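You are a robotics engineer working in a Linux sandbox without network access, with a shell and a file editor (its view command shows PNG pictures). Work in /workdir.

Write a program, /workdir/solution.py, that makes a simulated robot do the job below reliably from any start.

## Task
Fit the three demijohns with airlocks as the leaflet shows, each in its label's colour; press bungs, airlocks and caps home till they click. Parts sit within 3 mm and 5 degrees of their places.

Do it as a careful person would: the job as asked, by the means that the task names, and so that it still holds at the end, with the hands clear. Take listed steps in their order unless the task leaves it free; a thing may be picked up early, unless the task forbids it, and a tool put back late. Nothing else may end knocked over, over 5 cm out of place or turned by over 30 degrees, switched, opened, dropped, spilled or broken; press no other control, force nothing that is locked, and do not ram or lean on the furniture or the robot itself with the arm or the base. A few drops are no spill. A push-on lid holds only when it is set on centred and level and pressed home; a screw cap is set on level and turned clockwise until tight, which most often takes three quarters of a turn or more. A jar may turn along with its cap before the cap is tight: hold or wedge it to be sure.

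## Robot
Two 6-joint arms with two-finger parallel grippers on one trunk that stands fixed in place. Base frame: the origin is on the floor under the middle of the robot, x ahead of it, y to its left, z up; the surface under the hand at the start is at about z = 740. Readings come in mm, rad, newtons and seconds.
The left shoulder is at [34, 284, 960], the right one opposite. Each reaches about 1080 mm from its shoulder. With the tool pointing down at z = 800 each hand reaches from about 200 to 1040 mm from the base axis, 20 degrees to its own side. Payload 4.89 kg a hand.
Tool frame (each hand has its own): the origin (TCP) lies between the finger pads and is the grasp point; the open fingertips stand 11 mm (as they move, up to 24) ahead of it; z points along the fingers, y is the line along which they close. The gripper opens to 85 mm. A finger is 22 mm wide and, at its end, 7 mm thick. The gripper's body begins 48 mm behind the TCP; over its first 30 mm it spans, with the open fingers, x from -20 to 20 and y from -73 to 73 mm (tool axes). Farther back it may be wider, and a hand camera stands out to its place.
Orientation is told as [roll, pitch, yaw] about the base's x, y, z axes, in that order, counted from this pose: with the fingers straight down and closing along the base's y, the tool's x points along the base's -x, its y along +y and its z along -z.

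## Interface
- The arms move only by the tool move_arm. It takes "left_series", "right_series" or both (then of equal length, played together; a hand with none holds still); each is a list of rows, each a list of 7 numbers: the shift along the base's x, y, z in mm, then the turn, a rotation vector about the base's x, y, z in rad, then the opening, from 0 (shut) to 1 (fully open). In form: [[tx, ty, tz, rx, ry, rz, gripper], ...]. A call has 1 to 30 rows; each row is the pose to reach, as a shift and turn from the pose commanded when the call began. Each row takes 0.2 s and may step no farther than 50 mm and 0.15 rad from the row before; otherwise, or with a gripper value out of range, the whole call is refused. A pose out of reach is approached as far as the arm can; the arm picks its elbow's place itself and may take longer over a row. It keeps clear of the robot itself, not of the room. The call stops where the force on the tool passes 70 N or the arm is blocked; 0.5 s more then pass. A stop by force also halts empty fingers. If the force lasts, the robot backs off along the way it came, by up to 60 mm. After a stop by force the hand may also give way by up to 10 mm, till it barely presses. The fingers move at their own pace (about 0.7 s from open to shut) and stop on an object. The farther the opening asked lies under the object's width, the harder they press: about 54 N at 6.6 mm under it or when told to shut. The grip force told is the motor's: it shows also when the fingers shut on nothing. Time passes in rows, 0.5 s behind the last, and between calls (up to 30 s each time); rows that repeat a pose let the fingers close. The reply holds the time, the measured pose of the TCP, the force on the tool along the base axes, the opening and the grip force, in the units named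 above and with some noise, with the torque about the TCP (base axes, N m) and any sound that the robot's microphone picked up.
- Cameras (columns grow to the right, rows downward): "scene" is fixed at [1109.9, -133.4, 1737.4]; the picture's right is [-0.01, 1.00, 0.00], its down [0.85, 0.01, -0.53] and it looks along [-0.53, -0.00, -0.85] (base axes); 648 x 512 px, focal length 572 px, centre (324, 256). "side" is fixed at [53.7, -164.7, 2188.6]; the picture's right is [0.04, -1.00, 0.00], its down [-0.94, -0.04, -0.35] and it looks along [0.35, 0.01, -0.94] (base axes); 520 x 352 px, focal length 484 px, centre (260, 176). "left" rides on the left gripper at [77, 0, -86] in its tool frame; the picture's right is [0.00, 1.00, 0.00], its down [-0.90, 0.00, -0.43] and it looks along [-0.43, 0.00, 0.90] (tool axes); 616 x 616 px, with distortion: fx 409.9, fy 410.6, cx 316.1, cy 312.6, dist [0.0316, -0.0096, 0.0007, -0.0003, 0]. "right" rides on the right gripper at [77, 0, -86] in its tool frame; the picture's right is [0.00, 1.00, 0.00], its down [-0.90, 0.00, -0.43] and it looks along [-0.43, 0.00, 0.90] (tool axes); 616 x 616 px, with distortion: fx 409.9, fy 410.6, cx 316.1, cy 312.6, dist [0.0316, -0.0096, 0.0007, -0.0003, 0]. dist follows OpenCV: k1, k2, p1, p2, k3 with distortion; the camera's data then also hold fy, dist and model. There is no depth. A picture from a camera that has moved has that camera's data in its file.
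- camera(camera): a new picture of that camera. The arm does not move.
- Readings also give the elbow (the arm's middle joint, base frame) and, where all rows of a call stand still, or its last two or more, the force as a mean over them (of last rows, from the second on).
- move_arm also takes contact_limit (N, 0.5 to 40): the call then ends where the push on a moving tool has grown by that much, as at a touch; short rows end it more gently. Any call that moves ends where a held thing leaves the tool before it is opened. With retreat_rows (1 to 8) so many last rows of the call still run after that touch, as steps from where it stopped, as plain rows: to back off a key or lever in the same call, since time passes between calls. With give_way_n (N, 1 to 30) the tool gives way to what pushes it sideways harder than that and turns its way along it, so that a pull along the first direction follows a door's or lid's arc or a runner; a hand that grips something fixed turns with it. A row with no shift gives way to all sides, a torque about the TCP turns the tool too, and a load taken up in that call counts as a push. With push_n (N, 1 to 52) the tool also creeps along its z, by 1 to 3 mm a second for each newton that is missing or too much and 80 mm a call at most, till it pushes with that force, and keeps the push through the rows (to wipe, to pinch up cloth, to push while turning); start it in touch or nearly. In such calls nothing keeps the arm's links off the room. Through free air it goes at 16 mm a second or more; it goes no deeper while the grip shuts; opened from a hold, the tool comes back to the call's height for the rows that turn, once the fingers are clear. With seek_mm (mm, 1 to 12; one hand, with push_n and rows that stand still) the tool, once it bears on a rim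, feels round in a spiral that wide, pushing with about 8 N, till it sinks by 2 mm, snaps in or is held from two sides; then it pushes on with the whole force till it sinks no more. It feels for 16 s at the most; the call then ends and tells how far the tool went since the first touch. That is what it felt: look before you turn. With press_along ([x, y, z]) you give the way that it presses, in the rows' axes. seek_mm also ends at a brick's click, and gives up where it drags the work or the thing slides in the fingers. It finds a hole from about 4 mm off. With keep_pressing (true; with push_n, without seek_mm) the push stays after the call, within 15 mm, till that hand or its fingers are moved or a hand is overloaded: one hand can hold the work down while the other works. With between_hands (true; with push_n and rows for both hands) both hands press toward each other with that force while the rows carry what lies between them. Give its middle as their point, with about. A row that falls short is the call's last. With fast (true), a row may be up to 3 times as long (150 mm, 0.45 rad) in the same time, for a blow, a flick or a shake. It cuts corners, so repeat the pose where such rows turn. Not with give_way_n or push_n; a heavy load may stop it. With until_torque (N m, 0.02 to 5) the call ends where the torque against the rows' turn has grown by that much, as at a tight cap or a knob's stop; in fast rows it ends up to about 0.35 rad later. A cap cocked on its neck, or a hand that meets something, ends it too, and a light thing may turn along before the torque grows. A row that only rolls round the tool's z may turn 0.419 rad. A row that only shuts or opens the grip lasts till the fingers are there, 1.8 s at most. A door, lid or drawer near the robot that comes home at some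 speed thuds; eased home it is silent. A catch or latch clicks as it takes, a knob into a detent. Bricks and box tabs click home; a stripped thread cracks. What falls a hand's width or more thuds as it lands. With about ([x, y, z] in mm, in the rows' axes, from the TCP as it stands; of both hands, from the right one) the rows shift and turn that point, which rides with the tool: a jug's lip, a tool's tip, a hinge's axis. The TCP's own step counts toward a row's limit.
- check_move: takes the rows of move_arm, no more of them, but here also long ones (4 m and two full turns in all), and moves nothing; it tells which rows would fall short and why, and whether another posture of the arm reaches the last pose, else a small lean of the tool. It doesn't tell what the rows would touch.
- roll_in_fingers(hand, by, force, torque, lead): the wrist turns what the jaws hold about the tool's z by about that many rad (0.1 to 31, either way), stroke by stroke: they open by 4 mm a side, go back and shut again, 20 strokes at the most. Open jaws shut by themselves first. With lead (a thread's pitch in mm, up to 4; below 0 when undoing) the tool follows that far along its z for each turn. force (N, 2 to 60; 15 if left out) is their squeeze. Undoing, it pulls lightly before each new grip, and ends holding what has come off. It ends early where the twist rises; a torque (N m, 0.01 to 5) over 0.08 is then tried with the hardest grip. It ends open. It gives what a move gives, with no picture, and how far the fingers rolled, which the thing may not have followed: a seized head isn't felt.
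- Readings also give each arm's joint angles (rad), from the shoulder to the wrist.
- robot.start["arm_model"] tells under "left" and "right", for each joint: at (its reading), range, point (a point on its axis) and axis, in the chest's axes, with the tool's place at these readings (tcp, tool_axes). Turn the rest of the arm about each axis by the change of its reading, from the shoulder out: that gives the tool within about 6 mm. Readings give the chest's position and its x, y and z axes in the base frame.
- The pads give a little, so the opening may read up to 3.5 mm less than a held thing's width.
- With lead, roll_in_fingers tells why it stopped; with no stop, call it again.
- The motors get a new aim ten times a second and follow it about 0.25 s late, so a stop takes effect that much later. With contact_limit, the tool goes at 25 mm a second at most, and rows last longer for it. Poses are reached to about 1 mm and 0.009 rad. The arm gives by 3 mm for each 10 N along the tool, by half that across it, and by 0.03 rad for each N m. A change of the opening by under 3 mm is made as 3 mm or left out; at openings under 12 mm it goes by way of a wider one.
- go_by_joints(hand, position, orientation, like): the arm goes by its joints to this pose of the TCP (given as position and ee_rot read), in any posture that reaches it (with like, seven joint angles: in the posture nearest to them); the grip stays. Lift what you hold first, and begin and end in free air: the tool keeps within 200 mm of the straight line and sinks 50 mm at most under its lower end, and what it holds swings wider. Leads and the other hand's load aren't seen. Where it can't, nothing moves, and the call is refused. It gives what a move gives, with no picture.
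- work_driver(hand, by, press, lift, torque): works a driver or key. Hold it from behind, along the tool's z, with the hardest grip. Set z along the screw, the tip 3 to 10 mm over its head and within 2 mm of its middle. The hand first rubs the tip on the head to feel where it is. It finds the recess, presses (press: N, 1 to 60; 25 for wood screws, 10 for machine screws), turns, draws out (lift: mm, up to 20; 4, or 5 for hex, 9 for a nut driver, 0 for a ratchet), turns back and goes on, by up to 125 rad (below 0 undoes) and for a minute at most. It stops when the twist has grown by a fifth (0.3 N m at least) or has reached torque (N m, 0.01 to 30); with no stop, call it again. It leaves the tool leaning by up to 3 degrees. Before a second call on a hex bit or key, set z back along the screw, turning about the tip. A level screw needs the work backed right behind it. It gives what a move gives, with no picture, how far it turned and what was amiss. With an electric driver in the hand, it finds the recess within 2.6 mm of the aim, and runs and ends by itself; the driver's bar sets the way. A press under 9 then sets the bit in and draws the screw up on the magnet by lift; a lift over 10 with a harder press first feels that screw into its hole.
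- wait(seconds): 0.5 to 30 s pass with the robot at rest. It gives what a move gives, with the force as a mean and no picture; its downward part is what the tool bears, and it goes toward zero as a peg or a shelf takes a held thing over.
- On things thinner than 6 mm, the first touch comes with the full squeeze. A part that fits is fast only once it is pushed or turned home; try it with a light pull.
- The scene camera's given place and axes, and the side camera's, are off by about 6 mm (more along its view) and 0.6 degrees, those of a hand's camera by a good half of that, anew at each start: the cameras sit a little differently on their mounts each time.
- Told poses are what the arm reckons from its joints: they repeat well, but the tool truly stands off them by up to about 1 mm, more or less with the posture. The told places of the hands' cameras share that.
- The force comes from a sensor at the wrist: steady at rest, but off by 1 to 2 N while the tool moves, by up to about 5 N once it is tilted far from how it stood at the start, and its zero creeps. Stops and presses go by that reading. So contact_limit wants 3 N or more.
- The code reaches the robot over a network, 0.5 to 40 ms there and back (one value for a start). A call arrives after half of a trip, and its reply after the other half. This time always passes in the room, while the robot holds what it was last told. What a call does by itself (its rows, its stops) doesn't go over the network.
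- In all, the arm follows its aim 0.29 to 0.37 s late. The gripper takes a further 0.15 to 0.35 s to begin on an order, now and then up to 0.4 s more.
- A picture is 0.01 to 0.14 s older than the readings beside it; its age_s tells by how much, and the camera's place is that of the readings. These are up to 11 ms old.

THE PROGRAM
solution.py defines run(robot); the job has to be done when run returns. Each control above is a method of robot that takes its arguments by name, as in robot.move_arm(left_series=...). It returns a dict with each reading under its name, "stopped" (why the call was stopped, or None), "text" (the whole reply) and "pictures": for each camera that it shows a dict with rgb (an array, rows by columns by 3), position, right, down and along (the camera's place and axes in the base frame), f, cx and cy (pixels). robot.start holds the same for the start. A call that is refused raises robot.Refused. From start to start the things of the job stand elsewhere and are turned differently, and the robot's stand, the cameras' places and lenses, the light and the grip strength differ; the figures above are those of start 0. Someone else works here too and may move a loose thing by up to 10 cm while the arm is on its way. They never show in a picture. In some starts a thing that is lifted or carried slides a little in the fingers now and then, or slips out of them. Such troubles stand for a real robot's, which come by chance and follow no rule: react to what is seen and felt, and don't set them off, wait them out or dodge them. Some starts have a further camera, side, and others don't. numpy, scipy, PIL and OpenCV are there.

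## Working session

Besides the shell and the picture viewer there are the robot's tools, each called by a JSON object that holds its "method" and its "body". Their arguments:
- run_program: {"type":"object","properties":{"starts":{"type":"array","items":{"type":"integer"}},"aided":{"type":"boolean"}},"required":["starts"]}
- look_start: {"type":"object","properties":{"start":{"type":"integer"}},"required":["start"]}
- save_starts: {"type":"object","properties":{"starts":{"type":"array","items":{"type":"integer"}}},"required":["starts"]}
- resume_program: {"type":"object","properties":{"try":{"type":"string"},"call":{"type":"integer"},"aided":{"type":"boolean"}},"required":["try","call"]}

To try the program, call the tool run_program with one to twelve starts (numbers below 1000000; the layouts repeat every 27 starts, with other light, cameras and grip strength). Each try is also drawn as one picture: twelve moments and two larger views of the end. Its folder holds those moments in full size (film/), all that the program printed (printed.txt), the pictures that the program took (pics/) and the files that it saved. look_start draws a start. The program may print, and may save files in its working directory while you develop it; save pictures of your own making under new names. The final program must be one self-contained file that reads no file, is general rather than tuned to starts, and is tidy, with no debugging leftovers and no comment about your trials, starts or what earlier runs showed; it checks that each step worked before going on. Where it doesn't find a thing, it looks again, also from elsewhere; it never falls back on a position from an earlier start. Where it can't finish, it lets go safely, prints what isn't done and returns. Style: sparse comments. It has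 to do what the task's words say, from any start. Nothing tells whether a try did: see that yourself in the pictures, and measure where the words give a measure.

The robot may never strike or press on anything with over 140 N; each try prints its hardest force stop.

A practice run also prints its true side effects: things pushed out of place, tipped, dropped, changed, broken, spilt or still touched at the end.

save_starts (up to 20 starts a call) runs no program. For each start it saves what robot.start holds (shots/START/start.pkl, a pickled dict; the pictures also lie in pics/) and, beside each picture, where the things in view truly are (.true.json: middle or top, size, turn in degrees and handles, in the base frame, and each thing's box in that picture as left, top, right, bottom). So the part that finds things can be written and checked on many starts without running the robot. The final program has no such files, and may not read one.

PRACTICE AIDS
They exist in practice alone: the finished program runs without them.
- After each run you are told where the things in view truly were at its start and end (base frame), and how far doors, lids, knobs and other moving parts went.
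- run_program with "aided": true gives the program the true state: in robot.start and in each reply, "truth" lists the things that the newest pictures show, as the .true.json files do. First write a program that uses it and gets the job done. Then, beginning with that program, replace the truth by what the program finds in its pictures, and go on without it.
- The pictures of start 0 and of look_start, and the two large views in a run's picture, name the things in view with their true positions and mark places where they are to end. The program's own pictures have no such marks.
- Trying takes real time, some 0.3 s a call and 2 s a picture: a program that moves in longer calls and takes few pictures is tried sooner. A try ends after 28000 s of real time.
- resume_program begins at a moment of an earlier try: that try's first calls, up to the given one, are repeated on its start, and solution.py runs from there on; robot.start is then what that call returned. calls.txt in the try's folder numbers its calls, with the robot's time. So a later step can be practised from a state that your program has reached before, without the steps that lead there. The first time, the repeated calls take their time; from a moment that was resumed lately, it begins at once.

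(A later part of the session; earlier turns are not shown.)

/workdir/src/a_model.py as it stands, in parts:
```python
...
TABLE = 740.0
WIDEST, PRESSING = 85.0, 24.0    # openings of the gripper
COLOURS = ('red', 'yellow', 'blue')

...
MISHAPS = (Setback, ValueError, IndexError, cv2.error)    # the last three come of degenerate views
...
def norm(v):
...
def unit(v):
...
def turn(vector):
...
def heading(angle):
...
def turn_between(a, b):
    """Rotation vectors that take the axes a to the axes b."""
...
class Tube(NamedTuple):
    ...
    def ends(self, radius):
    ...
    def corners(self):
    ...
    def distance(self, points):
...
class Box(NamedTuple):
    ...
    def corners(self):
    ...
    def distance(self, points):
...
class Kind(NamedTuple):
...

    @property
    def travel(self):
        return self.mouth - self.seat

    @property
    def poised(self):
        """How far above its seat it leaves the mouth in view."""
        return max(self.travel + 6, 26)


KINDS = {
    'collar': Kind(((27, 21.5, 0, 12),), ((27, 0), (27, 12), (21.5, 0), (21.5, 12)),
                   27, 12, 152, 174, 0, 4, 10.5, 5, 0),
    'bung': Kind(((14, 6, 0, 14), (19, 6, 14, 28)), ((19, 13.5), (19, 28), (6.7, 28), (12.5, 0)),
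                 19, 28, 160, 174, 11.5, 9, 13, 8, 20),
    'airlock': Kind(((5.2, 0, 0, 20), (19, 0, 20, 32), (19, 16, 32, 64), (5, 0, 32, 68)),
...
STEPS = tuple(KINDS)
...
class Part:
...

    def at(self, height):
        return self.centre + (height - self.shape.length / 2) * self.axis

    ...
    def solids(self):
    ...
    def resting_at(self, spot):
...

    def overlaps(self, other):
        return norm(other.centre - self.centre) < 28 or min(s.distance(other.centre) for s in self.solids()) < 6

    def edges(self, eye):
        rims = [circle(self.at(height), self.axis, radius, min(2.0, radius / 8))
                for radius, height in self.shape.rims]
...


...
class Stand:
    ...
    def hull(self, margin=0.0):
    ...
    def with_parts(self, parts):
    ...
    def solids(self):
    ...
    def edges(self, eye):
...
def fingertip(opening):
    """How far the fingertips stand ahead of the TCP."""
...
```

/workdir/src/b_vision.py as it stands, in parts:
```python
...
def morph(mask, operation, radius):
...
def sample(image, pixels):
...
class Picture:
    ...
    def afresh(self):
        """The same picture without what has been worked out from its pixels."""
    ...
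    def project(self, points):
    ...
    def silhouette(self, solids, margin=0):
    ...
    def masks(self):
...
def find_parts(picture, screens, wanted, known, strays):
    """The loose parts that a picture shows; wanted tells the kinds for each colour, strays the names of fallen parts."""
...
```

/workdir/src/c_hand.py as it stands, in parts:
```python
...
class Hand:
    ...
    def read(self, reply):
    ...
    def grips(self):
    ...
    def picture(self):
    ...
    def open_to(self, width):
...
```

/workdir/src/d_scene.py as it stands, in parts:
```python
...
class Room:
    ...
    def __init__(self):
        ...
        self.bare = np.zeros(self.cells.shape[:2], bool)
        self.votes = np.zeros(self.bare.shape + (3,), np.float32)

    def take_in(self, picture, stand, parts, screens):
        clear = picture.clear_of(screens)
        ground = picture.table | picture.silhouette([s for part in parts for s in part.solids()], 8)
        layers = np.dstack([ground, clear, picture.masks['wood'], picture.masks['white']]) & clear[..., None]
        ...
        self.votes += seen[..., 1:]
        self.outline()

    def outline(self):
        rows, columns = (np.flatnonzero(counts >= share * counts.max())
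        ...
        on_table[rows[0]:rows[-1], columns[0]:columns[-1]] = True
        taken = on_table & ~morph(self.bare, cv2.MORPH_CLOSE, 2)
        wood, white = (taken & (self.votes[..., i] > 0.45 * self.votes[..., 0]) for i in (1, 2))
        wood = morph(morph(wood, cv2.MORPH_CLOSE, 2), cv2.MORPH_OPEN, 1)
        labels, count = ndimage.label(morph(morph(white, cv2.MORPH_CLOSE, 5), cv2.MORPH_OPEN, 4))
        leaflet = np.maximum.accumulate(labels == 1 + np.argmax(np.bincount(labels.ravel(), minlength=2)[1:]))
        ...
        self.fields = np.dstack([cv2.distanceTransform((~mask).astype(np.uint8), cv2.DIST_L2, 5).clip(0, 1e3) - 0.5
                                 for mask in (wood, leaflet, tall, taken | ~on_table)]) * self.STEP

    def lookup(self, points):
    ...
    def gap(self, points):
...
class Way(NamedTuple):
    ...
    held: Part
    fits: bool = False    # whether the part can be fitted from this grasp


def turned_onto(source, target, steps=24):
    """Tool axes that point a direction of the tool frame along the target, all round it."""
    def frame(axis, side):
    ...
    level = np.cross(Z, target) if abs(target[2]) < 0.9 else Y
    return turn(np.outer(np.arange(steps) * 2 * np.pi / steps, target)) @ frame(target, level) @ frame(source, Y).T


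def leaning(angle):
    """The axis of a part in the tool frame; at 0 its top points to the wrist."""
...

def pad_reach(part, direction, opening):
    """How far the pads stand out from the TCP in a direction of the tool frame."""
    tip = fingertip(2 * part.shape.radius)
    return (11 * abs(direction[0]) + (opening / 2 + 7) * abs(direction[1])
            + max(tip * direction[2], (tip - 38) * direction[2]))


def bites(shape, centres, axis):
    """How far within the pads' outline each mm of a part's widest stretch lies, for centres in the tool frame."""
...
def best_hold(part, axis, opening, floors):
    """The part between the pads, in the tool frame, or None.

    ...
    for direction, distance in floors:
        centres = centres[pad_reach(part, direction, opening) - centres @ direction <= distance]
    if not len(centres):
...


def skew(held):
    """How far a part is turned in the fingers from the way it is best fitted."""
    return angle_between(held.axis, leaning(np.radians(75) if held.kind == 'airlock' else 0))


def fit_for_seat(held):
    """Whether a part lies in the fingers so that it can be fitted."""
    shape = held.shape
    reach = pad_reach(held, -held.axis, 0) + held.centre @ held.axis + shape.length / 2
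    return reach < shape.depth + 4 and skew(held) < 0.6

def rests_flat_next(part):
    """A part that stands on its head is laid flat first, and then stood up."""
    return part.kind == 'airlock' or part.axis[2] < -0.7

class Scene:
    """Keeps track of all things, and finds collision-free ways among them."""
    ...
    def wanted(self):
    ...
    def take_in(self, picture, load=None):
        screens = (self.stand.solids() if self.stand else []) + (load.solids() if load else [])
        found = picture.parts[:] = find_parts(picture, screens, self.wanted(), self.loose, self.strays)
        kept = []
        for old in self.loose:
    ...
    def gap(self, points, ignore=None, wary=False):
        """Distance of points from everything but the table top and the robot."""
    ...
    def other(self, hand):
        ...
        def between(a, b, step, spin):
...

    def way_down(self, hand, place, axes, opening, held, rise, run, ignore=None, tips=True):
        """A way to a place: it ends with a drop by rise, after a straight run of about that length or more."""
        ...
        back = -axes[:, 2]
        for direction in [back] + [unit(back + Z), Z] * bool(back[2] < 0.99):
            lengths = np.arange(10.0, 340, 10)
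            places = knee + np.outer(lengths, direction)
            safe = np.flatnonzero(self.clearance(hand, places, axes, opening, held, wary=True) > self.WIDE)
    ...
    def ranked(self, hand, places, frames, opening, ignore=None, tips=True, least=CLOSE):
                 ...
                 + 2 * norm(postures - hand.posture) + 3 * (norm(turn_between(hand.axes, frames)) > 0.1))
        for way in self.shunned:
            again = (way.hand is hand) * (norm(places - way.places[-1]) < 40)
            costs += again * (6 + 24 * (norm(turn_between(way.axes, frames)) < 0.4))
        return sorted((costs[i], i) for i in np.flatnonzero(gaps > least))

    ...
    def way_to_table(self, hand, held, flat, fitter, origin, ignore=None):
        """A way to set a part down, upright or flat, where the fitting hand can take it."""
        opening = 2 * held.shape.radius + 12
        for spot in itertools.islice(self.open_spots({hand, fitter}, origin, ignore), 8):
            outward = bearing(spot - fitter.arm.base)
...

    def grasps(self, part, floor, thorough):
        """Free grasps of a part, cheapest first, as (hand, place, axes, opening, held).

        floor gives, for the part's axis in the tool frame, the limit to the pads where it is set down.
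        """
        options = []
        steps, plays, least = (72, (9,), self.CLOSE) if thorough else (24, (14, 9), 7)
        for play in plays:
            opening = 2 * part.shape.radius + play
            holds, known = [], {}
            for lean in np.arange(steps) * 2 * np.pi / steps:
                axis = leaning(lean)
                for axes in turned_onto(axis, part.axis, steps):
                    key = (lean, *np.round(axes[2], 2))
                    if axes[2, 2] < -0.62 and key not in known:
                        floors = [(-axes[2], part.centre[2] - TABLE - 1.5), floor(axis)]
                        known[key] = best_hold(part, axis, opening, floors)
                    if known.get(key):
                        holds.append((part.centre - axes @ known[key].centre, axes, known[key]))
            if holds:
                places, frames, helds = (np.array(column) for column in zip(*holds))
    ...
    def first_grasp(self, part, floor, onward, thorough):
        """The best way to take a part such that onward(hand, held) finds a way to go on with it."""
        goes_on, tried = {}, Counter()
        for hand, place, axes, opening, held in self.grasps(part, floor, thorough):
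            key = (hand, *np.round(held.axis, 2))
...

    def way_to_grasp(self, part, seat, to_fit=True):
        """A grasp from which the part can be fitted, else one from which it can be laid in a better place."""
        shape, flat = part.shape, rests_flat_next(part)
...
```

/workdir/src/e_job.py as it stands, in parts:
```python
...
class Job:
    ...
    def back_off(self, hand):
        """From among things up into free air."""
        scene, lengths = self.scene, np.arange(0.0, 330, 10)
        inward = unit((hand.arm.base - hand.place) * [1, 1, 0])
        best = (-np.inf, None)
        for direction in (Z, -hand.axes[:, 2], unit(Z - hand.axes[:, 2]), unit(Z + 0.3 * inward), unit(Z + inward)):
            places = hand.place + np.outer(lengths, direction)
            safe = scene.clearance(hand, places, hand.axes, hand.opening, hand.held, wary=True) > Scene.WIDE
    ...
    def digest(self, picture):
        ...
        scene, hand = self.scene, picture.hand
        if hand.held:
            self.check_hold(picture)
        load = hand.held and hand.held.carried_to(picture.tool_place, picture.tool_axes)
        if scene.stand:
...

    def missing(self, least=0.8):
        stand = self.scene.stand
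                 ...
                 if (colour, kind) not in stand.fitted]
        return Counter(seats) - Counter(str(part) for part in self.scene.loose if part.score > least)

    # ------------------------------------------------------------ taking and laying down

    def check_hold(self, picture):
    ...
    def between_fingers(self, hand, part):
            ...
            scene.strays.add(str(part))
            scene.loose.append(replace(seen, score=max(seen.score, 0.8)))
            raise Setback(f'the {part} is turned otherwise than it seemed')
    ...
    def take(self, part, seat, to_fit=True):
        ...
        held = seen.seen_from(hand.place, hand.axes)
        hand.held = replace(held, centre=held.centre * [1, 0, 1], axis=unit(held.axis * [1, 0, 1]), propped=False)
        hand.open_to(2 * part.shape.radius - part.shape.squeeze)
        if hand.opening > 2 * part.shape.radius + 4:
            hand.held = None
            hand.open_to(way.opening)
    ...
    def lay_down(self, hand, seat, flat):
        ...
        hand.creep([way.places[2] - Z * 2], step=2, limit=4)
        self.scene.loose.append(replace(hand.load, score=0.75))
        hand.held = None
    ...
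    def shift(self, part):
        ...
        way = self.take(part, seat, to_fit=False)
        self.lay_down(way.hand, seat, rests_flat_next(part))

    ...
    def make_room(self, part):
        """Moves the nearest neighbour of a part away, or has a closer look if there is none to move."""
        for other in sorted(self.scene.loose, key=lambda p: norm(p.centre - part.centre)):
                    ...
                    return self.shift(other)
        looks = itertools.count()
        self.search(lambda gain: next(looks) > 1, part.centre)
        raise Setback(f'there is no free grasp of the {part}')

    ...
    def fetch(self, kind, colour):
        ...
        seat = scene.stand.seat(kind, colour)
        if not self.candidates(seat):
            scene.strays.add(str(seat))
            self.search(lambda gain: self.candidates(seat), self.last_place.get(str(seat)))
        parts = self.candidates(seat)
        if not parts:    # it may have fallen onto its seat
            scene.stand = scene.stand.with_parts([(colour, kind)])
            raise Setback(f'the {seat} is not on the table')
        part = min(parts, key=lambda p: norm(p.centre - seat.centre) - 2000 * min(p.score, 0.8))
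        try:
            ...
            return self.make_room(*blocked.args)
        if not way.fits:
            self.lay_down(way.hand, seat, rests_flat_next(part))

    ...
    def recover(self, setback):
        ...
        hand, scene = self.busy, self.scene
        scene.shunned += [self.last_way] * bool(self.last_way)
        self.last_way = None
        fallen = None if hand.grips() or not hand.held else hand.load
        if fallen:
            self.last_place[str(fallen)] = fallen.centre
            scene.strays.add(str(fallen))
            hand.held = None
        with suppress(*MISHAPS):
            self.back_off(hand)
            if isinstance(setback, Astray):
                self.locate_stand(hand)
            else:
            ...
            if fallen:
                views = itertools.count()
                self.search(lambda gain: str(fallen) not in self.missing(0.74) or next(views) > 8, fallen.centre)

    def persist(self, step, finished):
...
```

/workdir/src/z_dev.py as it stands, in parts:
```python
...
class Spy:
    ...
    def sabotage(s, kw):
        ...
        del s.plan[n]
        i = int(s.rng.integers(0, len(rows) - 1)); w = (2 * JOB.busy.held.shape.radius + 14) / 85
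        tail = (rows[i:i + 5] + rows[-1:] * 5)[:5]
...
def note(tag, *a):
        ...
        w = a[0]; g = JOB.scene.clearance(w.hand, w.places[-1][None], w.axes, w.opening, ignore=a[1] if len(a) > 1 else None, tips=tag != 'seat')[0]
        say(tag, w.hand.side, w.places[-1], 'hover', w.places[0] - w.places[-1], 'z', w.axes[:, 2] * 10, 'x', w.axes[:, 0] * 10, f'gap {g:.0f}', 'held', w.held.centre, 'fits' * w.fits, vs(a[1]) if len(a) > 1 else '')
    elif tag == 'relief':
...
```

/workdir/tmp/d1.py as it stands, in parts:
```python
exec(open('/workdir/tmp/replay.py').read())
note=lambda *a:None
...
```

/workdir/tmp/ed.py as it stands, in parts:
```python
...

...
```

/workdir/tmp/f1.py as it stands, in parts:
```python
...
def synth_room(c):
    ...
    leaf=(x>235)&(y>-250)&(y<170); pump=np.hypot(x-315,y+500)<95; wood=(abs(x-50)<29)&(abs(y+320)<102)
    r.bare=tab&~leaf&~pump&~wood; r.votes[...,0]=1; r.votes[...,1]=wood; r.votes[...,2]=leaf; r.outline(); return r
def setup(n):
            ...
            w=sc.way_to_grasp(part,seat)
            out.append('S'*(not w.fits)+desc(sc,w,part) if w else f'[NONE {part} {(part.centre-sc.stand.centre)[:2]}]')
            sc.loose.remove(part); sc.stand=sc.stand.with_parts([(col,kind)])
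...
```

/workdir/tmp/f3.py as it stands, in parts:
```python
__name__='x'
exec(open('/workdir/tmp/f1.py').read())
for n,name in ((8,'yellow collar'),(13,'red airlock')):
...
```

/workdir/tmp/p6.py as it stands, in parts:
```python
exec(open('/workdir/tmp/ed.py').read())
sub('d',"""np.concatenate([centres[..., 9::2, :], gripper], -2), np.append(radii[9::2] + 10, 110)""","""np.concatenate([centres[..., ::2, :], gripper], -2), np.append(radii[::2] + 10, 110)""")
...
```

View /workdir/tmp/a.jpg

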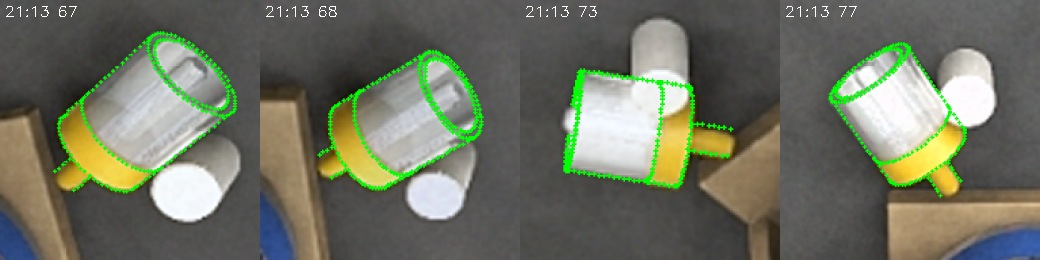

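```bash
cd /workdir; sed -n '/===== float red/,+22p' runs/021_start15/log.txt | cut -c1-190; python - <<'E'
import glob,re
for f in sorted(glob.glob('/workdir/runs/0[12]*/log.txt')):
    L=open(f).read().split('\n')
    for i,l in enumerate(L):
        if 'is not in the fingers' in l and not any('DROP' in x for x in L[max(0,i-4):i]):
            prev=[x for x in L[max(0,i-6):i] if re.search('at grasp|seat |lay |hold|aimed|descended',x)]
            print(f[14:26],l[:70], '|', prev[-1][:40] if prev else '')
E
```

```text
[385 p99 856s] ===== float red real 998 in robot 744
[387 p100 860s] stand right 0.99/65 [721.4 -91.3] 0.1
[388 p100 862s] grasp right [ 900.9 -207.3  788.2] hover [ -9.7  -0.8 264.8] z [  0.4   0.  -10. ] x [-10.    0.   -0.4] gap 19 held [ 0.   0.  31.8] fits err [-3.8 -3.2  5.4] tilt 2/90
[390 p101 873s] at grasp 0.27/156 0.79 [ 898.5 -203.6  760.9] err [-7.5  0.4  9.9] tilt 17/90
[390 p101 873s] relief white float 0.042 dist 149 err [1.7 0.  0.2] tilt 90/90
[390 p101 873s] !!! Trying again: the white float is not between the fingers
[392 p102 887s] stand right 0.99/57 [721.5 -91.5] 0.0
[395 p103 896s] grasp right [ 895.2 -210.9  769.6] hover [-63.8 -34.9 263.7] z [ 5.1  2.8 -8.2] x [-6.4 -5.2 -5.7] gap 3 held [-1.   0.  23.3]  err [1.7 0.  0.2] tilt 90/90
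[397 p104 907s] at grasp 0.50/154 0.86 [ 907.  -204.5  751.2] err [ 1.  -0.5  0.2] tilt 90/90
[397 p104 907s] relief white float 0.013 dist 133 err [ 1.  -0.5  0.2] tilt 90/90
[402 p105 917s] hold 0.76/153 moved [ 0.8 -0.4 -1. ] 0.0deg err [ 0.4 -0.1  1.4] tilt 0/0 w 22.0 21.6
[403 p105 919s] lay right [ 620.  -432.9  767.1] hover [-31.  115.9 260.7] z [ 2.1 -7.9 -5.7] x [ 1.5 -5.5  8.2] gap 22 held [ 0.7 -0.4 21.2]  
[405 p105 932s]    . stopped in row 4 (right hand): the force on the tool changed by as much as was asked; the commanded pose now lies on the row's line, as far along as the tool got
[411 p107 942s] stand right 0.71/903 [720.7 -90.6] -0.1 err [ 0.7 -0.6] -0.1
[413 p108 945s] stand right 0.97/27 [720.2 -90.6] -0.4 err [ 0.2 -0.6] -0.4
[413 p108 945s] !!! Trying again: there is no free grasp of the white float
[414 p109 945s] stand right 0.93/26 [720.  -90.7] -0.5 err [-0.  -0.7] -0.5
[416 p110 950s] stand right 0.71/904 [720.7 -90.5] -0.1 err [ 0.7 -0.5] -0.1
[418 p111 954s] stand right 0.97/27 [720.7 -90.5] -0.4 err [ 0.7 -0.5] -0.4
[418 p111 954s] !!! Trying again: there is no free grasp of the white float
[419 p112 954s] stand right 0.90/27 [718.  -90.1] -0.1 err [-2.  -0.1] -0.1
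[421 p113 959s] stand right 0.70/905 [720.7 -90.5] -0.1 err [ 0.7 -0.5] -0.1
[423 p114 963s] stand right 0.90/26 [718.4 -90. ] 0.1 err [-1.6 -0. ] 0.1
013_start0/l [103 p31 248s] !!! Trying again: the blue bung is not in the fingers | [101 p31 246s] at grasp 0.71/152 1.0 [45
014_start19/ [225 p58 486s] !!! Trying again: the blue airlock is not in the finger | [222 p58 480s] at grasp 0.86/169 0.67 [ 
014_start19/ [408 p103 884s] !!! Trying again: the red cap is not in the fingers | [404 p103 878s] at grasp 0.85/190 0.99 [
015_start12/ [217 p58 484s] !!! Trying again: the blue airlock is not in the finger | [215 p58 481s] at grasp 0.79/175 0.66 [ 
015_start2/l [182 p51 429s] !!! Trying again: the red bung is not in the fingers | [181 p51 426s] at grasp 0.91/151 1.0 [77
020_start7/l [95 p31 289s] !!! Trying again: the blue collar is not in the fingers | [91 p31 282s] at grasp 0.86/233 1.0 [ 76
020_start7/l [439 p111 977s] !!! Trying again: the yellow cap is not in the fingers | [438 p111 974s] hold 0.82/129 moved [-0.
020_start7/l [451 p115 998s] !!! Trying again: the yellow cap is not in the fingers | [447 p115 990s] at grasp 0.85/189 1.0 [4
020_start9/l [359 p97 854s] !!! Trying again: the white float is not in the fingers | [357 p97 852s] at grasp 0.38/156 0.82 [ 
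021_start20/ [251 p62 568s] !!! Trying again: the blue airlock is not in the finger | [249 p62 564s] at grasp 0.90/175 0.96 [ 
021_start22/ [134 p42 305s] !!! Trying again: the blue bung is not in the fingers | [131 p42 300s] at grasp 0.87/151 1.0 [ 4
```

```bash
cd /workdir; python tmp/pics.py 21:20 76 77 78; cp tmp/a.jpg tmp/b1.jpg; python tmp/pics.py 21:15 100 101 102; cp tmp/a.jpg tmp/b2.jpg; python tmp/pics.py 21:18 73 76 77; python -c "
import cv2,numpy as np
cv2.imwrite('tmp/a.jpg',np.vstack([cv2.imread(f) for f in ('tmp/b1.jpg','tmp/b2.jpg','tmp/a.jpg')]))"
```

```text
(no output)
```

View /workdir/tmp/a.jpg

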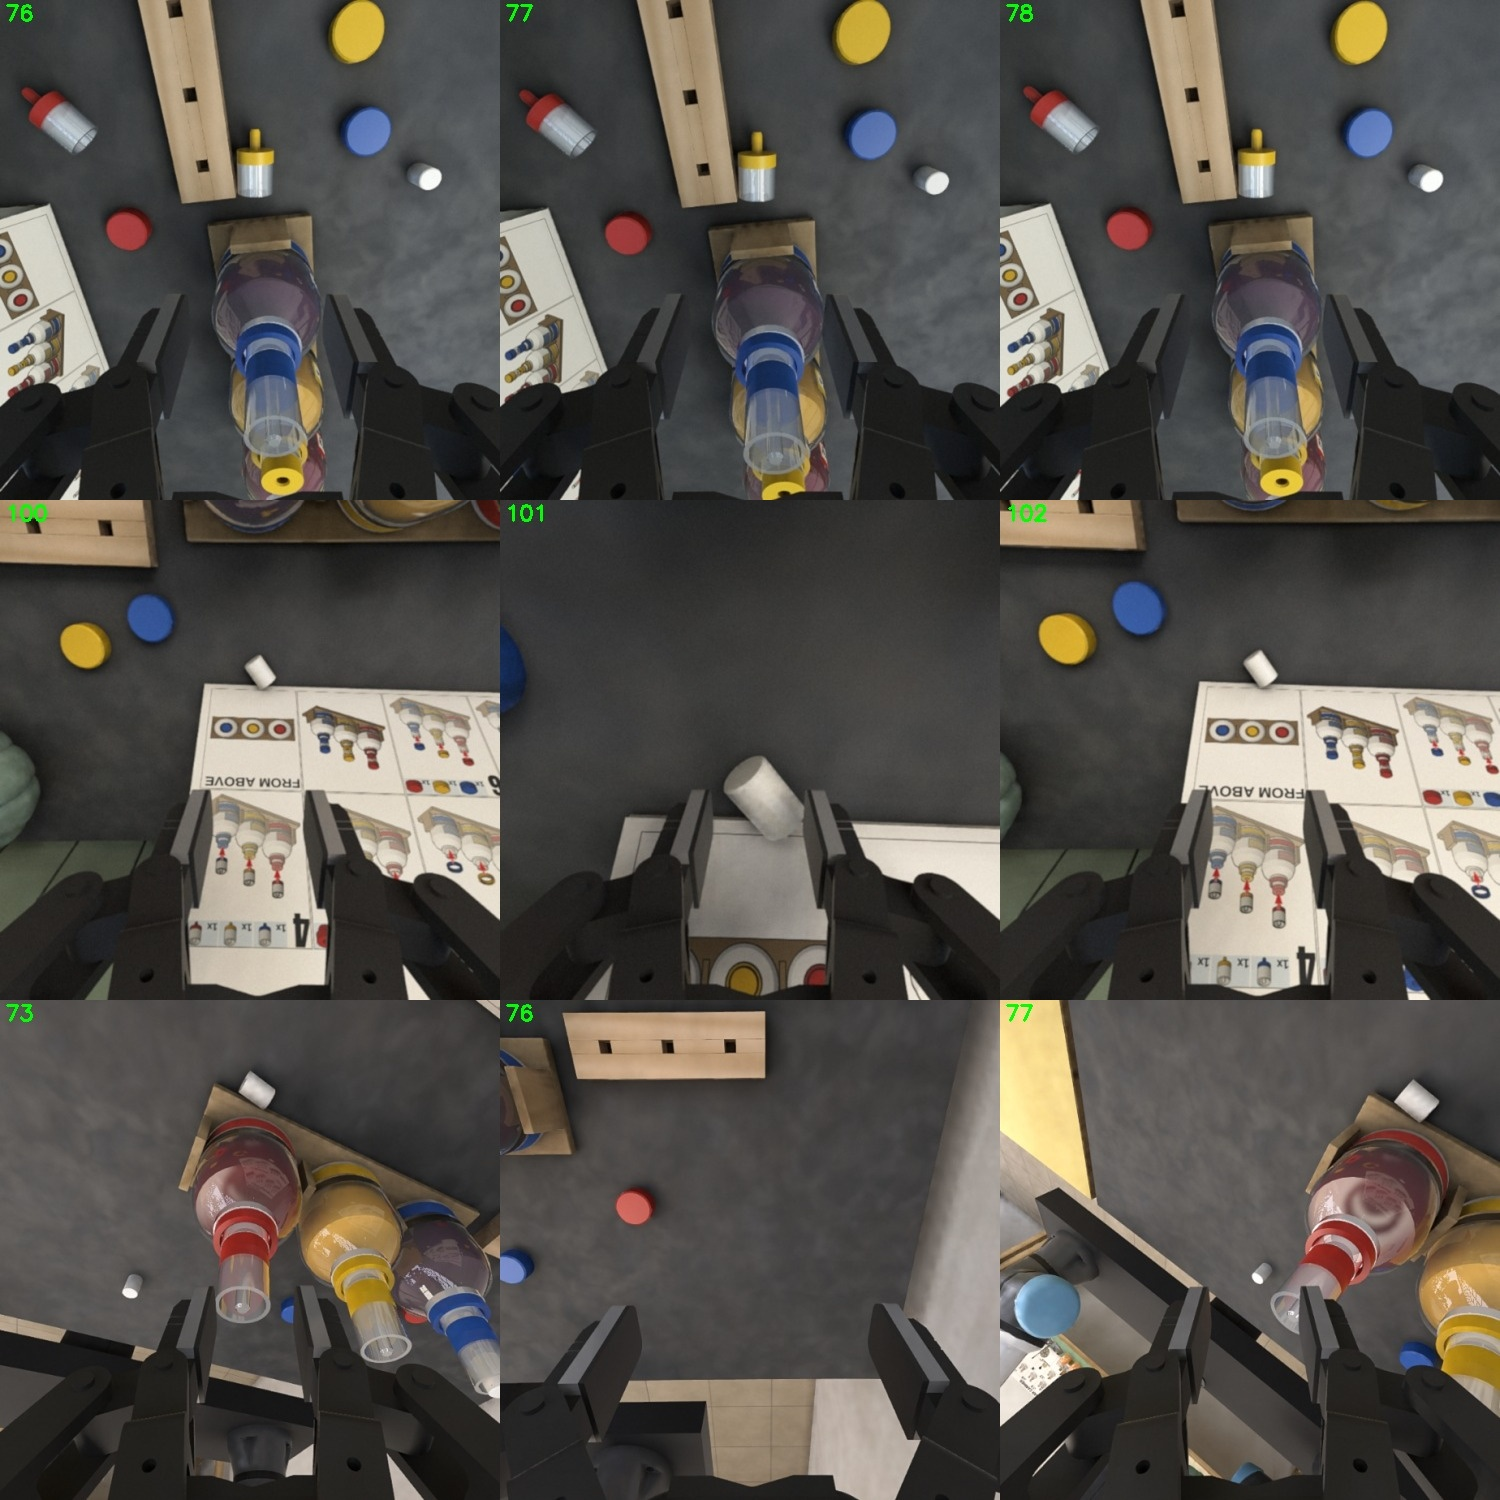

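```bash
cd /workdir; nproc; cat > tmp/d2.py <<'E'
exec(open('/workdir/tmp/replay.py').read())
DROPS=0
job=replay('21:15',stop=414)
sc=job.scene
for p in sc.loose: _print(p,p.centre,p.axis,round(p.score,2),p.propped)
cv2.imwrite('/workdir/tmp/a.jpg',room_image(sc.room))
p=[p for p in sc.loose if p.kind=='float']
for q in p: _print(sc.gap(q.centre[None],q), sc.room.lookup(q.centre[None]))
E
time python tmp/d2.py 2>&1 | tail -15
```

```text
2
Trying again: the white float is not in the fingers
Trying again: the white float is not between the fingers
Trying again: there is no free grasp of the white float
end
red cap [ 483.69 -326.26  750.5 ] [0. 0. 1.] 0.97 False
white float [ 930.77 -114.81  766.37] [ 0.77 -0.03  0.63] 0.69 True
white float [ 932.99 -259.04  760.3 ] [ 0.64 -0.07  0.77] 0.73 True
white float [1169.75 -408.35  759.27] [0.6  0.01 0.8 ] 0.68 True
yellow cap [ 879.07 -398.3   750.5 ] [0. 0. 1.] 0.98 False
white float [ 624.83 -451.35  755.53] [ 0. -0.  1.] 0.97 False
blue cap [ 850.33 -320.75  750.5 ] [0. 0. 1.] 0.99 False
[5.41] [[235.28  -2.5  412.19  -2.5 ]]
[-0.06] [[136.31  -2.5  266.21  -2.5 ]]
[-9.75] [[196.44 132.5  122.42  -2.5 ]]
[117.5] [[117.5  352.13 362.11 117.5 ]]
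real	3m7.044s
user	3m8.344s
sys	0m3.288s
```

```bash
cd /workdir; cat >> tmp/d2.py <<'E'
for h in sc.hands: h.robot=None; h.first_picture=None
pickle.dump(dict(stand=dict(vars(sc.stand)),room=dict(vars(sc.room)),loose=[dict(vars(p)) for p in sc.loose],hands=[(h.place,h.axes,h.parked) for h in sc.hands]),open('/workdir/tmp/s15.pkl','wb'))
seat=sc.stand.seat('float','red'); q=max(p,key=lambda p:p.score)
w=sc.way_to_grasp(q,seat); _print(w and (w.hand.side,w.places,w.fits))
_print([str(s) for s in sc.strays], sc.stand.fitted)
E
python tmp/d2.py 2>&1 | tail -3; sed -n '/^\[411 /,+3p' runs/021_start15/log.txt | cut -c1-100; python tmp/tape.py 21:15 405 419 | cut -c1-200
```

```text
[117.5] [[117.5  352.13 362.11 117.5 ]]
('right', [array([ 625.14, -451.38,  892.29]), array([ 624.93, -451.36,  822.29]), array([ 624.93, -451.36,  787.29])], True)
[] frozenset({('blue', 'collar'), ('red', 'collar'), ('blue', 'airlock'), ('yellow', 'collar'), ('red', 'airlock'), ('yellow', 'airlock'), ('blue', 'float'), ('blue', 'bung'), ('red', 'bung'), ('yellow', 'float'), ('yellow', 'bung')})
[411 p107 942s] stand right 0.71/903 [720.7 -90.6] -0.1 err [ 0.7 -0.6] -0.1
[413 p108 945s] stand right 0.97/27 [720.2 -90.6] -0.4 err [ 0.2 -0.6] -0.4
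[413 p108 945s] !!! Trying again: there is no free grasp of the white float
[414 p109 945s] stand right 0.93/26 [720.  -90.7] -0.5 err [-0.  -0.7] -0.5
405 932.1 r 4 [ 0.6 -0.2 -7.9] [0. 0. 0.] w18 {'contact_limit': 4} -> [620.2, -433.1, 768.3] [  0.3  54.9 105.5] F [-0.8, 0.0, -0.1] 22.0 22.0 STOP 
406 933.3 r 1 [0. 0. 0.] [0. 0. 0.] w34  -> [620.3, -433.0, 768.4] [  0.3  54.9 105. ] F [-0.6, 0.3, 0.5] 34.3 0.0  
407 934.5 r 3 [ 0.   0.  28.7] [0. 0. 0.] w34  -> [619.9, -433.1, 796.9] [  0.3  54.9 105. ] F [-0.5, 0.0, -0.2] 34.3 0.0  
408 937.5 r 12 [-31.  116.  230.9] [-0.  -0.2  0.2] w34  -> [588.8, -316.2, 1028.2] [ -0.5  54.7 104.6] F [-0.4, -0.2, -0.7] 34.3 0.0  
409 pic
410 941.6 r 9 [211.2  66.2  61.8] [ 54.4   7.5 -13.7] w85  -> [800.2, -250.8, 1089.7] [-0.2  0.2 90.1] F [-0.5, -0.1, -0.6] 84.7 0.1  
411 pic
412 945.2 r 13 [-300.2  400.8    0.3] [ 0.2  0.2 -0.1] w85  -> [499.5, 150.1, 1090.2] [ 0.1  0.  90.1] F [-0.3, 0.3, -0.4] 84.7 0.1  
413 pic
414 pic
415 950.4 r 13 [ 300.5 -400.1   -0.2] [ 0.  -0.1 -0.1] w85  -> [800.1, -249.9, 1089.7] [ 0.1  0.1 90.1] F [-0.5, -0.1, -0.6] 84.7 0.1  
416 pic
417 954.0 r 13 [-300.1  399.9    0.3] [ 0.1 -0.1 -0.1] w85  -> [499.9, 150.5, 1090.1] [ 0.1  0.  90.1] F [0.1, -0.3, -0.4] 84.7 0.0  
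418 pic
419 pic
```

```bash
cd /workdir; cat > tmp/e1.py <<'E'
exec(open('/workdir/tmp/ed.py').read())
between('a',"    def overlaps(self, other):\n","    def edges(self, eye):\n        rims","""    def overlaps(self, other):
        points = np.vstack([other.centre] + [tube.corners() for tube in other.solids()])
        return norm(other.centre - self.centre) < 20 or min(tube.distance(points).min() for tube in self.solids()) < -5

""")
sub('a',"""    def at(self, height):
""","""    @property
    def endwise(self):
        \"\"\"In the tool frame: whether the fingers close on its two ends.\"\"\"
        return bool(abs(self.axis[1]) > 0.9)

    @property
    def width(self):
        \"\"\"In the tool frame: its size between the fingers.\"\"\"
        return self.shape.length if self.endwise else 2 * self.shape.radius

    def at(self, height):
""")
# room
sub('d',"""        self.votes = np.zeros(self.bare.shape + (3,), np.float32)
""","""        self.vacant = self.bare.copy()    # bare, or hidden by a thing of the job
        self.votes = np.zeros(self.bare.shape + (3,), np.float32)
""")
between('d',"        ground = picture.table | picture.silhouette(","        self.outline()\n\n    def outline","""        covered = picture.silhouette([s for part in parts for s in part.solids()], 8)
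        votes = [mask & ~covered for mask in (clear, picture.masks['wood'], picture.masks['white'])]
        layers = np.dstack([picture.table, *votes]) & clear[..., None]
        pixels, near = picture.project(self.cells), norm(self.cells - picture.eye) < 780
        seen = sample(layers.astype(np.float32), pixels) * near[..., None]
        self.bare |= seen[..., 0] > 0.5
        if stand:
            self.bare |= stand.hull().distance(self.cells) < 20
        self.vacant |= self.bare | near & (sample((covered & clear).astype(np.float32), pixels) > 0.5)
        self.votes += seen[..., 1:]
""")
sub('d',"""        taken = on_table & ~morph(self.bare, cv2.MORPH_CLOSE, 2)
        wood, white = (taken & (self.votes[..., i] > 0.45 * self.votes[..., 0]) for i in (1, 2))
        wood = morph(morph(wood, cv2.MORPH_CLOSE, 2), cv2.MORPH_OPEN, 1)
""","""        taken = on_table & ~morph(self.vacant, cv2.MORPH_CLOSE, 2)
        wood, white = (self.votes[..., i] > 0.45 * self.votes[..., 0] for i in (1, 2))
        wood, white = wood & on_table & ~self.bare, white & taken
        wood = morph(morph(wood, cv2.MORPH_CLOSE, 2), cv2.MORPH_OPEN, 2)
""")
sub('d',"for mask in (wood, leaflet, tall, taken | ~on_table)]","for mask in (wood, leaflet, tall, taken | wood | ~on_table)]")
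sub('d',"""    fits: bool = False    # whether the part can be fitted from this grasp
""","""    then: str = ''    # what a grasp is good for: to 'fit' the part, or to 'stand' or 'lay' it on the table
""")
sub('d',"""    return turn(np.outer(np.arange(steps) * 2 * np.pi / steps, target)) @ frame(target, level) @ frame(source, Y).T
""","""    spins = turn(np.outer(np.arange(steps) * 2 * np.pi / steps, target))
    return spins @ frame(target, level) @ frame(source, Y if abs(source[1]) < 0.9 else X).T
""")
sub('d',"""def pad_reach(part, direction, opening):
    \"\"\"How far the pads stand out from the TCP in a direction of the tool frame.\"\"\"
    tip = fingertip(2 * part.shape.radius)
""","""def pad_reach(width, direction, opening):
    \"\"\"How far the pads stand out from the TCP in a direction of the tool frame, as they close on that width.\"\"\"
    tip = fingertip(width)
""")
sub('d',"centres[pad_reach(part, direction, opening)","centres[pad_reach(2 * shape.radius, direction, opening)")
sub('d',"pad_reach(held, -held.axis, 0)","pad_reach(held.width, -held.axis, 0)")
sub('d',"""def skew(held):
""","""def side_holds(part, floor, opening, steps):
    \"\"\"(tool axes, part in the tool frame) of grasps across a part.

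    floor gives, for the part's axis in the tool frame, the limit to the pads where it is set down.
    \"\"\"
    known = {}
    for lean in np.arange(steps) * 2 * np.pi / steps:
        axis = leaning(lean)
        for axes in turned_onto(axis, part.axis, steps):
            key = (lean, *np.round(axes[2], 2))
            if axes[2, 2] < STEEP and key not in known:
                known[key] = best_hold(part, axis, opening, [(-axes[2], part.centre[2] - TABLE - 1.5), floor(axis)])
            if known.get(key):
                yield axes, known[key]


def end_holds(part, opening, steps):
    \"\"\"(tool axes, part in the tool frame) of grasps by the ends, for a part that has rolled against something.\"\"\"
    tip = fingertip(part.shape.length)
    for axis, offset in itertools.product((Y, -Y), (0, -6, 6)):
        for axes in turned_onto(axis, part.axis, steps):
            down = -axes[2]
            if axes[2, 2] < STEEP:
                spare = part.centre[2] - TABLE - 1.5 + offset * down[0] - pad_reach(part.shape.length, down, opening)
                depth = min(tip + spare / down[2], 12)
                if depth > 3.4:
                    yield axes, replace(part, centre=np.array([offset, 0, tip - depth]), axis=axis)


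def skew(held):
""")
sub('a',"""COLOURS = (""","""STEEP = -0.62                    # the tool's z points down at least this much when it takes a part
COLOURS = (""")
between('d',"def rests_flat_next(part):\n","class Scene:","")
sub('d',"""        found = picture.parts[:] = find_parts(picture, screens, self.wanted(), self.loose, self.strays)
""","""        found = find_parts(picture, screens, self.wanted(), self.loose, self.strays)
        if self.strays:
            found = [part for part in found if part.score > 0.85 or self.room.lookup(part.centre)[1] > 0]
        picture.parts[:] = found
""")
between('d',"        for way in self.shunned:\n","        return sorted((costs[i], i)","""        failures = np.zeros(len(places))
        for way in self.shunned:
            near = (way.hand is hand) * (norm(places - way.places[-1]) < 40)
            failures += near * (norm(turn_between(way.axes, frames)) < 0.4)
            costs += 6 * near
        costs += 24 * failures
""")
sub('d',"np.flatnonzero(gaps > least))","np.flatnonzero((gaps > least) & (failures < 2)))")
sub('d',"        opening = 2 * held.shape.radius + 12\n","        opening = held.width + 12\n")
between('d',"    def grasps(self, part, floor, thorough):\n","        goes_on, tried = {}, Counter()\n","""    def grasps(self, part, floor, thorough):
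        \"\"\"Free grasps of a part, cheapest first, as (hand, place, axes, opening, held); by its ends if floor is None.\"\"\"
        options = []
        steps, plays, least = (72, (9,), self.CLOSE) if thorough else (24, (14, 9), 7)
        for play in plays:
            opening = (2 * part.shape.radius if floor else part.shape.length) + play
            holds = list(side_holds(part, floor, opening, steps) if floor else end_holds(part, opening, steps))
            if holds:
                frames, helds = (np.array(column) for column in zip(*holds))
                places = np.array([part.centre - axes @ held.centre for axes, held in holds])
                extra = 30 * np.arccos(np.minimum(-frames[:, 2, 2], 1)) + 30 * abs(frames[:, 2, 1]) + 14 - play
                extra += [60 * min(skew(held), 0.6) * (part.kind == 'airlock')
                          + 8 * max(6 - bites(part.shape, held.centre[None], held.axis).max(), 0) for held in helds]
                options += [(cost + extra[i], (hand, places[i], frames[i], opening, helds[i])) for hand in self.hands
                            for cost, i in self.ranked(hand, places, frames, opening, part, least=least)]
        return [grasp for _, grasp in sorted(options, key=lambda option: option[0])]

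    def first_grasp(self, part, floor, onward, thorough):
        \"\"\"The best way to take a part such that onward(hand, held) finds a way to go on with it.\"\"\"
""")
sub('d',"""    def way_to_grasp(self, part, seat, to_fit=True):
""","""    def way_to_grasp(self, part, seat, to_fit=True):
@@""")
s=open('/workdir/src/d_scene.py').read(); s=s[:s.index('@@')]+'''        """A grasp from which the part can be fitted, else one from which it can be put in a better place."""
        shape = part.shape

        def to_seat(hand, held):
            return fit_for_seat(held) and self.way_to_seat(hand, held, seat, held.width + 10)

        def to_table(flat):
            return lambda hand, held: self.way_to_table(hand, held, flat, self.fitter(seat), part.centre, part)

        aims = []
        if to_fit and not part.upset:
            aims += [('fit', lambda axis: (-axis, shape.depth - shape.length / 2), to_seat)]
        if part.kind != 'airlock' and part.axis[2] > -0.7:    # what stands on its head is laid flat first
            aims += [('stand', lambda axis: (-axis, shape.length / 2 - 1.5), to_table(False))]
        if part.kind == 'airlock' or part.upset:
            aims += [('lay', lambda axis: (unit(Z - axis * axis[2]), shape.radius - 1.5), to_table(True))]
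        if part.lying:
            aims += [('lay', None, to_table(True))]
        tries = list(itertools.product((False, True), aims))
        if self.gap(part.centre[None], part)[0] > 55:
            tries.sort(key=lambda entry: aims.index(entry[1]))
        for thorough, (then, floor, onward) in tries:
            way = self.first_grasp(part, floor, onward, thorough)
            if way:
                return way._replace(then=then)
        return None
'''
open('/workdir/src/d_scene.py','w').write(s)
sub('e',"        if hand.held:\n            self.check_hold(picture)\n","        if hand.held and not hand.held.endwise:\n            self.check_hold(picture)\n")
sub('e',"""        hand.held = replace(held, centre=held.centre * [1, 0, 1], axis=unit(held.axis * [1, 0, 1]), propped=False)
        hand.open_to(2 * part.shape.radius - part.shape.squeeze)
        if hand.opening > 2 * part.shape.radius + 4:
""","""        axis = way.held.axis if way.held.endwise else unit(held.axis * [1, 0, 1])
        hand.held = replace(held, centre=held.centre * [1, 0, 1], axis=axis, propped=False)
        hand.open_to(way.held.width - part.shape.squeeze)
        if hand.opening > way.held.width + 4:
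""")
sub('e',"replace(hand.load, score=0.75)","replace(hand.load, score=SURE)")
sub('a',"""COLOURS = (""","""SURE = 0.8                       # the score from which a sighting counts as certain
COLOURS = (""")
sub('e',"replace(seen, score=max(seen.score, 0.8))","replace(seen, score=max(seen.score, SURE))")
sub('e',"def missing(self, least=0.8):","def missing(self, least=SURE):")
sub('e',"if part.score > least)","if part.score >= least)")
sub('e',"""    # ------------------------------------------------------------ taking and laying down
""","""    def seek(self, name):
        \"\"\"Searches for a part till it is seen for certain, or at least doubtfully after some views.\"\"\"
        self.scene.strays.add(name)
        views = itertools.count()
        self.search(lambda gain: name not in self.missing(SURE if next(views) < 6 else 0), self.last_place.get(name))

    # ------------------------------------------------------------ taking and laying down
""")
sub('e',"self.lay_down(way.hand, seat, rests_flat_next(part))","self.lay_down(way.hand, seat, way.then == 'lay')",0)
between('e',"        if not self.candidates(seat):\n","        parts = self.candidates(seat)\n","""        if all(part.score < SURE for part in self.candidates(seat)):
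            self.seek(str(seat))
""")
sub('e',"key=lambda p: norm(p.centre - seat.centre) - 2000 * min(p.score, 0.8))","key=lambda p: (-min(p.score, SURE), norm(p.centre - seat.centre)))")
sub('e',"        if not way.fits:\n","        if way.then != 'fit':\n")
sub('e',"""        looks = itertools.count()
        self.search(lambda gain: next(looks) > 1, part.centre)
        raise""","""        self.scene.loose = [other for other in self.scene.loose if not other.overlaps(part)]
        raise""")
sub('e',"or has a closer look if there is none to move.","or forgets the part so that it is looked for afresh.")
between('e',"        scene.shunned += [self.last_way]","        with suppress(*MISHAPS):\n","""        fallen = None if hand.grips() or not hand.held else hand.load
        if fallen:
            self.last_place[str(fallen)] = fallen.centre
            scene.strays.add(str(fallen))
            hand.held = None
        elif self.last_way:
            scene.shunned.append(self.last_way)
        self.last_way = None
""")
sub('e',"""                views = itertools.count()
                self.search(lambda gain: str(fallen) not in self.missing(0.74) or next(views) > 8, fallen.centre)
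""","""                self.seek(str(fallen))
""")
sub('z',"'fits' * w.fits","w.then")
sub('z',"w = (2 * JOB.busy.held.shape.radius + 14) / 85","w = (JOB.busy.held.width + 14) / 85")
sub('tmp/f1.py',"'S'*(not w.fits)","'S'*(w.then!='fit')")
sub('tmp/f1.py',"r.votes[...,0]=1;","r.vacant=r.bare.copy(); r.votes[...,0]=1;")
E
python tmp/e1.py && grep -n "rests_flat_next\|\.fits" src/*.py; cat > tmp/f2.py <<'E'
# coverage of grasps for fallen parts: f2.py kind start...
__name__='x'
exec(open('/workdir/tmp/f1.py').read())
kind=sys.argv[1]
for n in map(int,sys.argv[2:]):
    sc=setup(n); c=sc.stand.centre; i=STEPS.index(kind)
    sc.stand=sc.stand.with_parts([(col,k) for col in COLOURS for k in STEPS[:i]]+[(col,kind) for col in sc.stand.colours[:2]])
    seat=sc.stand.seat(kind,sc.stand.colours[2]); r=KINDS[kind].radius; rng=np.random.default_rng(n); out=[]; t0=time.time()
    def pose(h): return {'float':heading(h),'airlock':heading(h),'bung':unit(heading(h)+Z*.48),'collar':Z,'cap':Z}[kind]
    cases=[('front',-60-r-1,y,s*np.pi/2) for y,s in((-120,1),(-50,-1),(130,1))]+[('back',60+r+1,y,s*np.pi/2) for y,s in((-120,1),(-50,-1),(0,1),(130,1))]
    cases+=[('end',0,185+r+1,0),('end',-20,-185-r-1,np.pi),('wood',21-r-1,-330,np.pi/2),('wood',79+r+1,-330,np.pi/2),('leaf',235-r-1,-100,np.pi/2),('leaf',235-r-1,80,-np.pi/2)]
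    cases+=[(f'b{x}',x,rng.uniform(-150,150),rng.uniform(0,6.3)) for x in (100,100,125,125,160,160)]+[('wall',-100,-640+r+1,0),('far',450-r-1,330,np.pi/2),('near',-400,rng.uniform(-200,200),1)]
    for name,x,y,h in cases:
        part=replace(seat,axis=pose(h)).resting_at(c+[x,y,0]); sc.loose=[part]
        w=sc.way_to_grasp(part,seat)
        out.append(name+':'+(w.then[0].upper()+'e'*w.held.endwise+desc(sc,w,part) if w else '---'))
    print(kind,n,c[:2],' '.join(out),round(time.time()-t0),flush=True)
E
(python tmp/f2.py float 13 18 23 > tmp/o1.txt 2>&1 &  python tmp/f2.py airlock 13 23 > tmp/o2.txt 2>&1; wait); cat tmp/o1.txt tmp/o2.txt
```

```text
float 13 [720. -90.] front:Ler20/6 front:Ler15/6 front:Lel20/6 back:--- back:--- back:--- back:--- end:Lel20/6 end:Ler20/6 wood:Ler0/7 wood:Ler0/7 leaf:Ler5/8 leaf:--- b100:--- b100:Lr31/5 b125:Lr15/14 b125:Lel30/9 b160:Ll11/25 b160:Sr31/32 wall:--- far:--- near:Sl30/32 72
float 18 [ 670. -240.] front:Ler20/6 front:Ler15/6 front:Ler20/6 back:Ler30/3 back:Ler20/4 back:Ler30/3 back:Ler20/6 end:Lel20/6 end:Ler20/6 wood:Ler0/7 wood:Ler0/7 leaf:Ler0/8 leaf:Ler0/8 b100:Lr15/10 b100:Lr15/18 b125:Lr15/15 b125:Lr15/24 b160:Lr15/27 b160:Sr45/25 wall:--- far:--- near:Sl30/32 51
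float 23 [ 820. -190.] front:Ler20/6 front:Ler15/6 front:Ler20/6 back:--- back:--- back:--- back:--- end:Lel20/6 end:Ler20/6 wood:Ler0/7 wood:Ler0/7 leaf:--- leaf:--- b100:--- b100:--- b125:--- b125:Lr51/8 b160:--- b160:--- wall:--- far:--- near:Sl30/32 55
airlock 13 [720. -90.] front:Ler30/14 front:Ler15/11 front:Lel30/14 back:--- back:Ler10/4 back:--- back:--- end:Lel30/14 end:--- wood:Ler0/12 wood:Ler0/12 leaf:Lr28/4 leaf:Ll25/4 b100:Fl7/9 b100:Lr31/5 b125:Fr21/25 b125:Fr25/4 b160:Fl11/18 b160:Fr33/30 wall:--- far:--- near:Fr15/39 61
airlock 23 [ 820. -190.] front:Ler30/14 front:Ler15/11 front:Ler30/14 back:--- back:--- back:--- back:--- end:Lel30/14 end:--- wood:Ler0/12 wood:Ler15/12 leaf:Lr35/8 leaf:--- b100:--- b100:--- b125:--- b125:Lr51/6 b160:--- b160:--- wall:--- far:--- near:Fr15/39 48
```

```bash
cd /workdir; cat > tmp/e1.py <<'E'
exec(open('/workdir/tmp/ed.py').read())
sub('d',"""        for direction in [back] + [unit(back + Z), Z] * bool(back[2] < 0.99):
            lengths = np.arange(10.0, 340, 10)
""","""        for direction in [back] + [unit(back + Z), Z] * bool(back[2] < 0.99) + self.side_exits(hand, place):
            lengths = np.arange(10.0, 480 - 140 * direction[2], 10)
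""")
sub('d',"""    def way_down(self,""","""    def side_exits(self, hand, place):
        \"\"\"Directions along the row, for a place behind the stand from which the arm may not reach up.\"\"\"
        depth, row = self.stand.axes.T[:2]
        if place[2] > TABLE + 110 or (place - self.stand.centre) @ depth < Stand.BOARD[0]:
            return []
        row = row * np.sign((hand.arm.base - place) @ row)
        return [unit(row + 0.5 * Z), unit(row + 0.15 * Z), unit(row + 0.3 * Z - 0.25 * depth)]

    def way_down(self,""")
sub('e',"""        for direction in (Z, -hand.axes[:, 2], unit(Z - hand.axes[:, 2]), unit(Z + 0.3 * inward), unit(Z + inward)):
""","""        directions = [Z, -hand.axes[:, 2], unit(Z - hand.axes[:, 2]), unit(Z + 0.3 * inward), unit(Z + inward)]
        for direction in directions + (scene.side_exits(hand, hand.place) if scene.stand else []):
""")
sub('e',"np.arange(0.0, 330, 10)\n        inward","np.arange(0.0, 450, 10)\n        inward")
E
python tmp/e1.py; (python tmp/f2.py float 13 20 > tmp/o1.txt 2>&1 &  python tmp/f2.py float 23 > tmp/o2.txt 2>&1; python tmp/f2.py cap 23 >> tmp/o2.txt 2>&1; wait); cat tmp/o1.txt tmp/o2.txt
```

```text
float 13 [720. -90.] front:Ler20/6 front:Ler15/6 front:Lel20/6 back:Ler30/3 back:Ler20/4 back:--- back:--- end:Lel20/6 end:Ler20/6 wood:Ler0/7 wood:Ler0/7 leaf:Ler0/8 leaf:--- b100:Ll15/12 b100:Lr14/7 b125:Lr15/17 b125:Lr10/9 b160:Ll0/13 b160:Sr31/32 wall:--- far:--- near:Sl30/32 68
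float 20 [ 770. -140.] front:Ler20/6 front:Ler15/6 front:Ler20/6 back:--- back:--- back:--- back:--- end:Lel20/6 end:Ler20/6 wood:Ler0/7 wood:Ler0/7 leaf:--- leaf:--- b100:Lr15/13 b100:Lr14/14 b125:Lr15/9 b125:Lr18/21 b160:--- b160:Sl45/21 wall:--- far:--- near:Sr30/32 51
float 23 [ 820. -190.] front:Ler20/6 front:Ler15/6 front:Ler20/6 back:--- back:--- back:--- back:--- end:Lel20/6 end:Ler20/6 wood:Ler0/7 wood:Ler0/7 leaf:--- leaf:--- b100:--- b100:Lr15/15 b125:--- b125:Lr21/3 b160:--- b160:--- wall:--- far:--- near:Sl30/32 53
cap 23 [ 820. -190.] front:Fr30/11 front:Fr30/11 front:Fr30/11 back:--- back:--- back:--- back:--- end:Fl30/8 end:Fr15/6 wood:Fr0/12 wood:Fr15/9 leaf:--- leaf:--- b100:--- b100:--- b125:--- b125:--- b160:--- b160:Sr50/13 wall:--- far:--- near:Fr0/43 108
```

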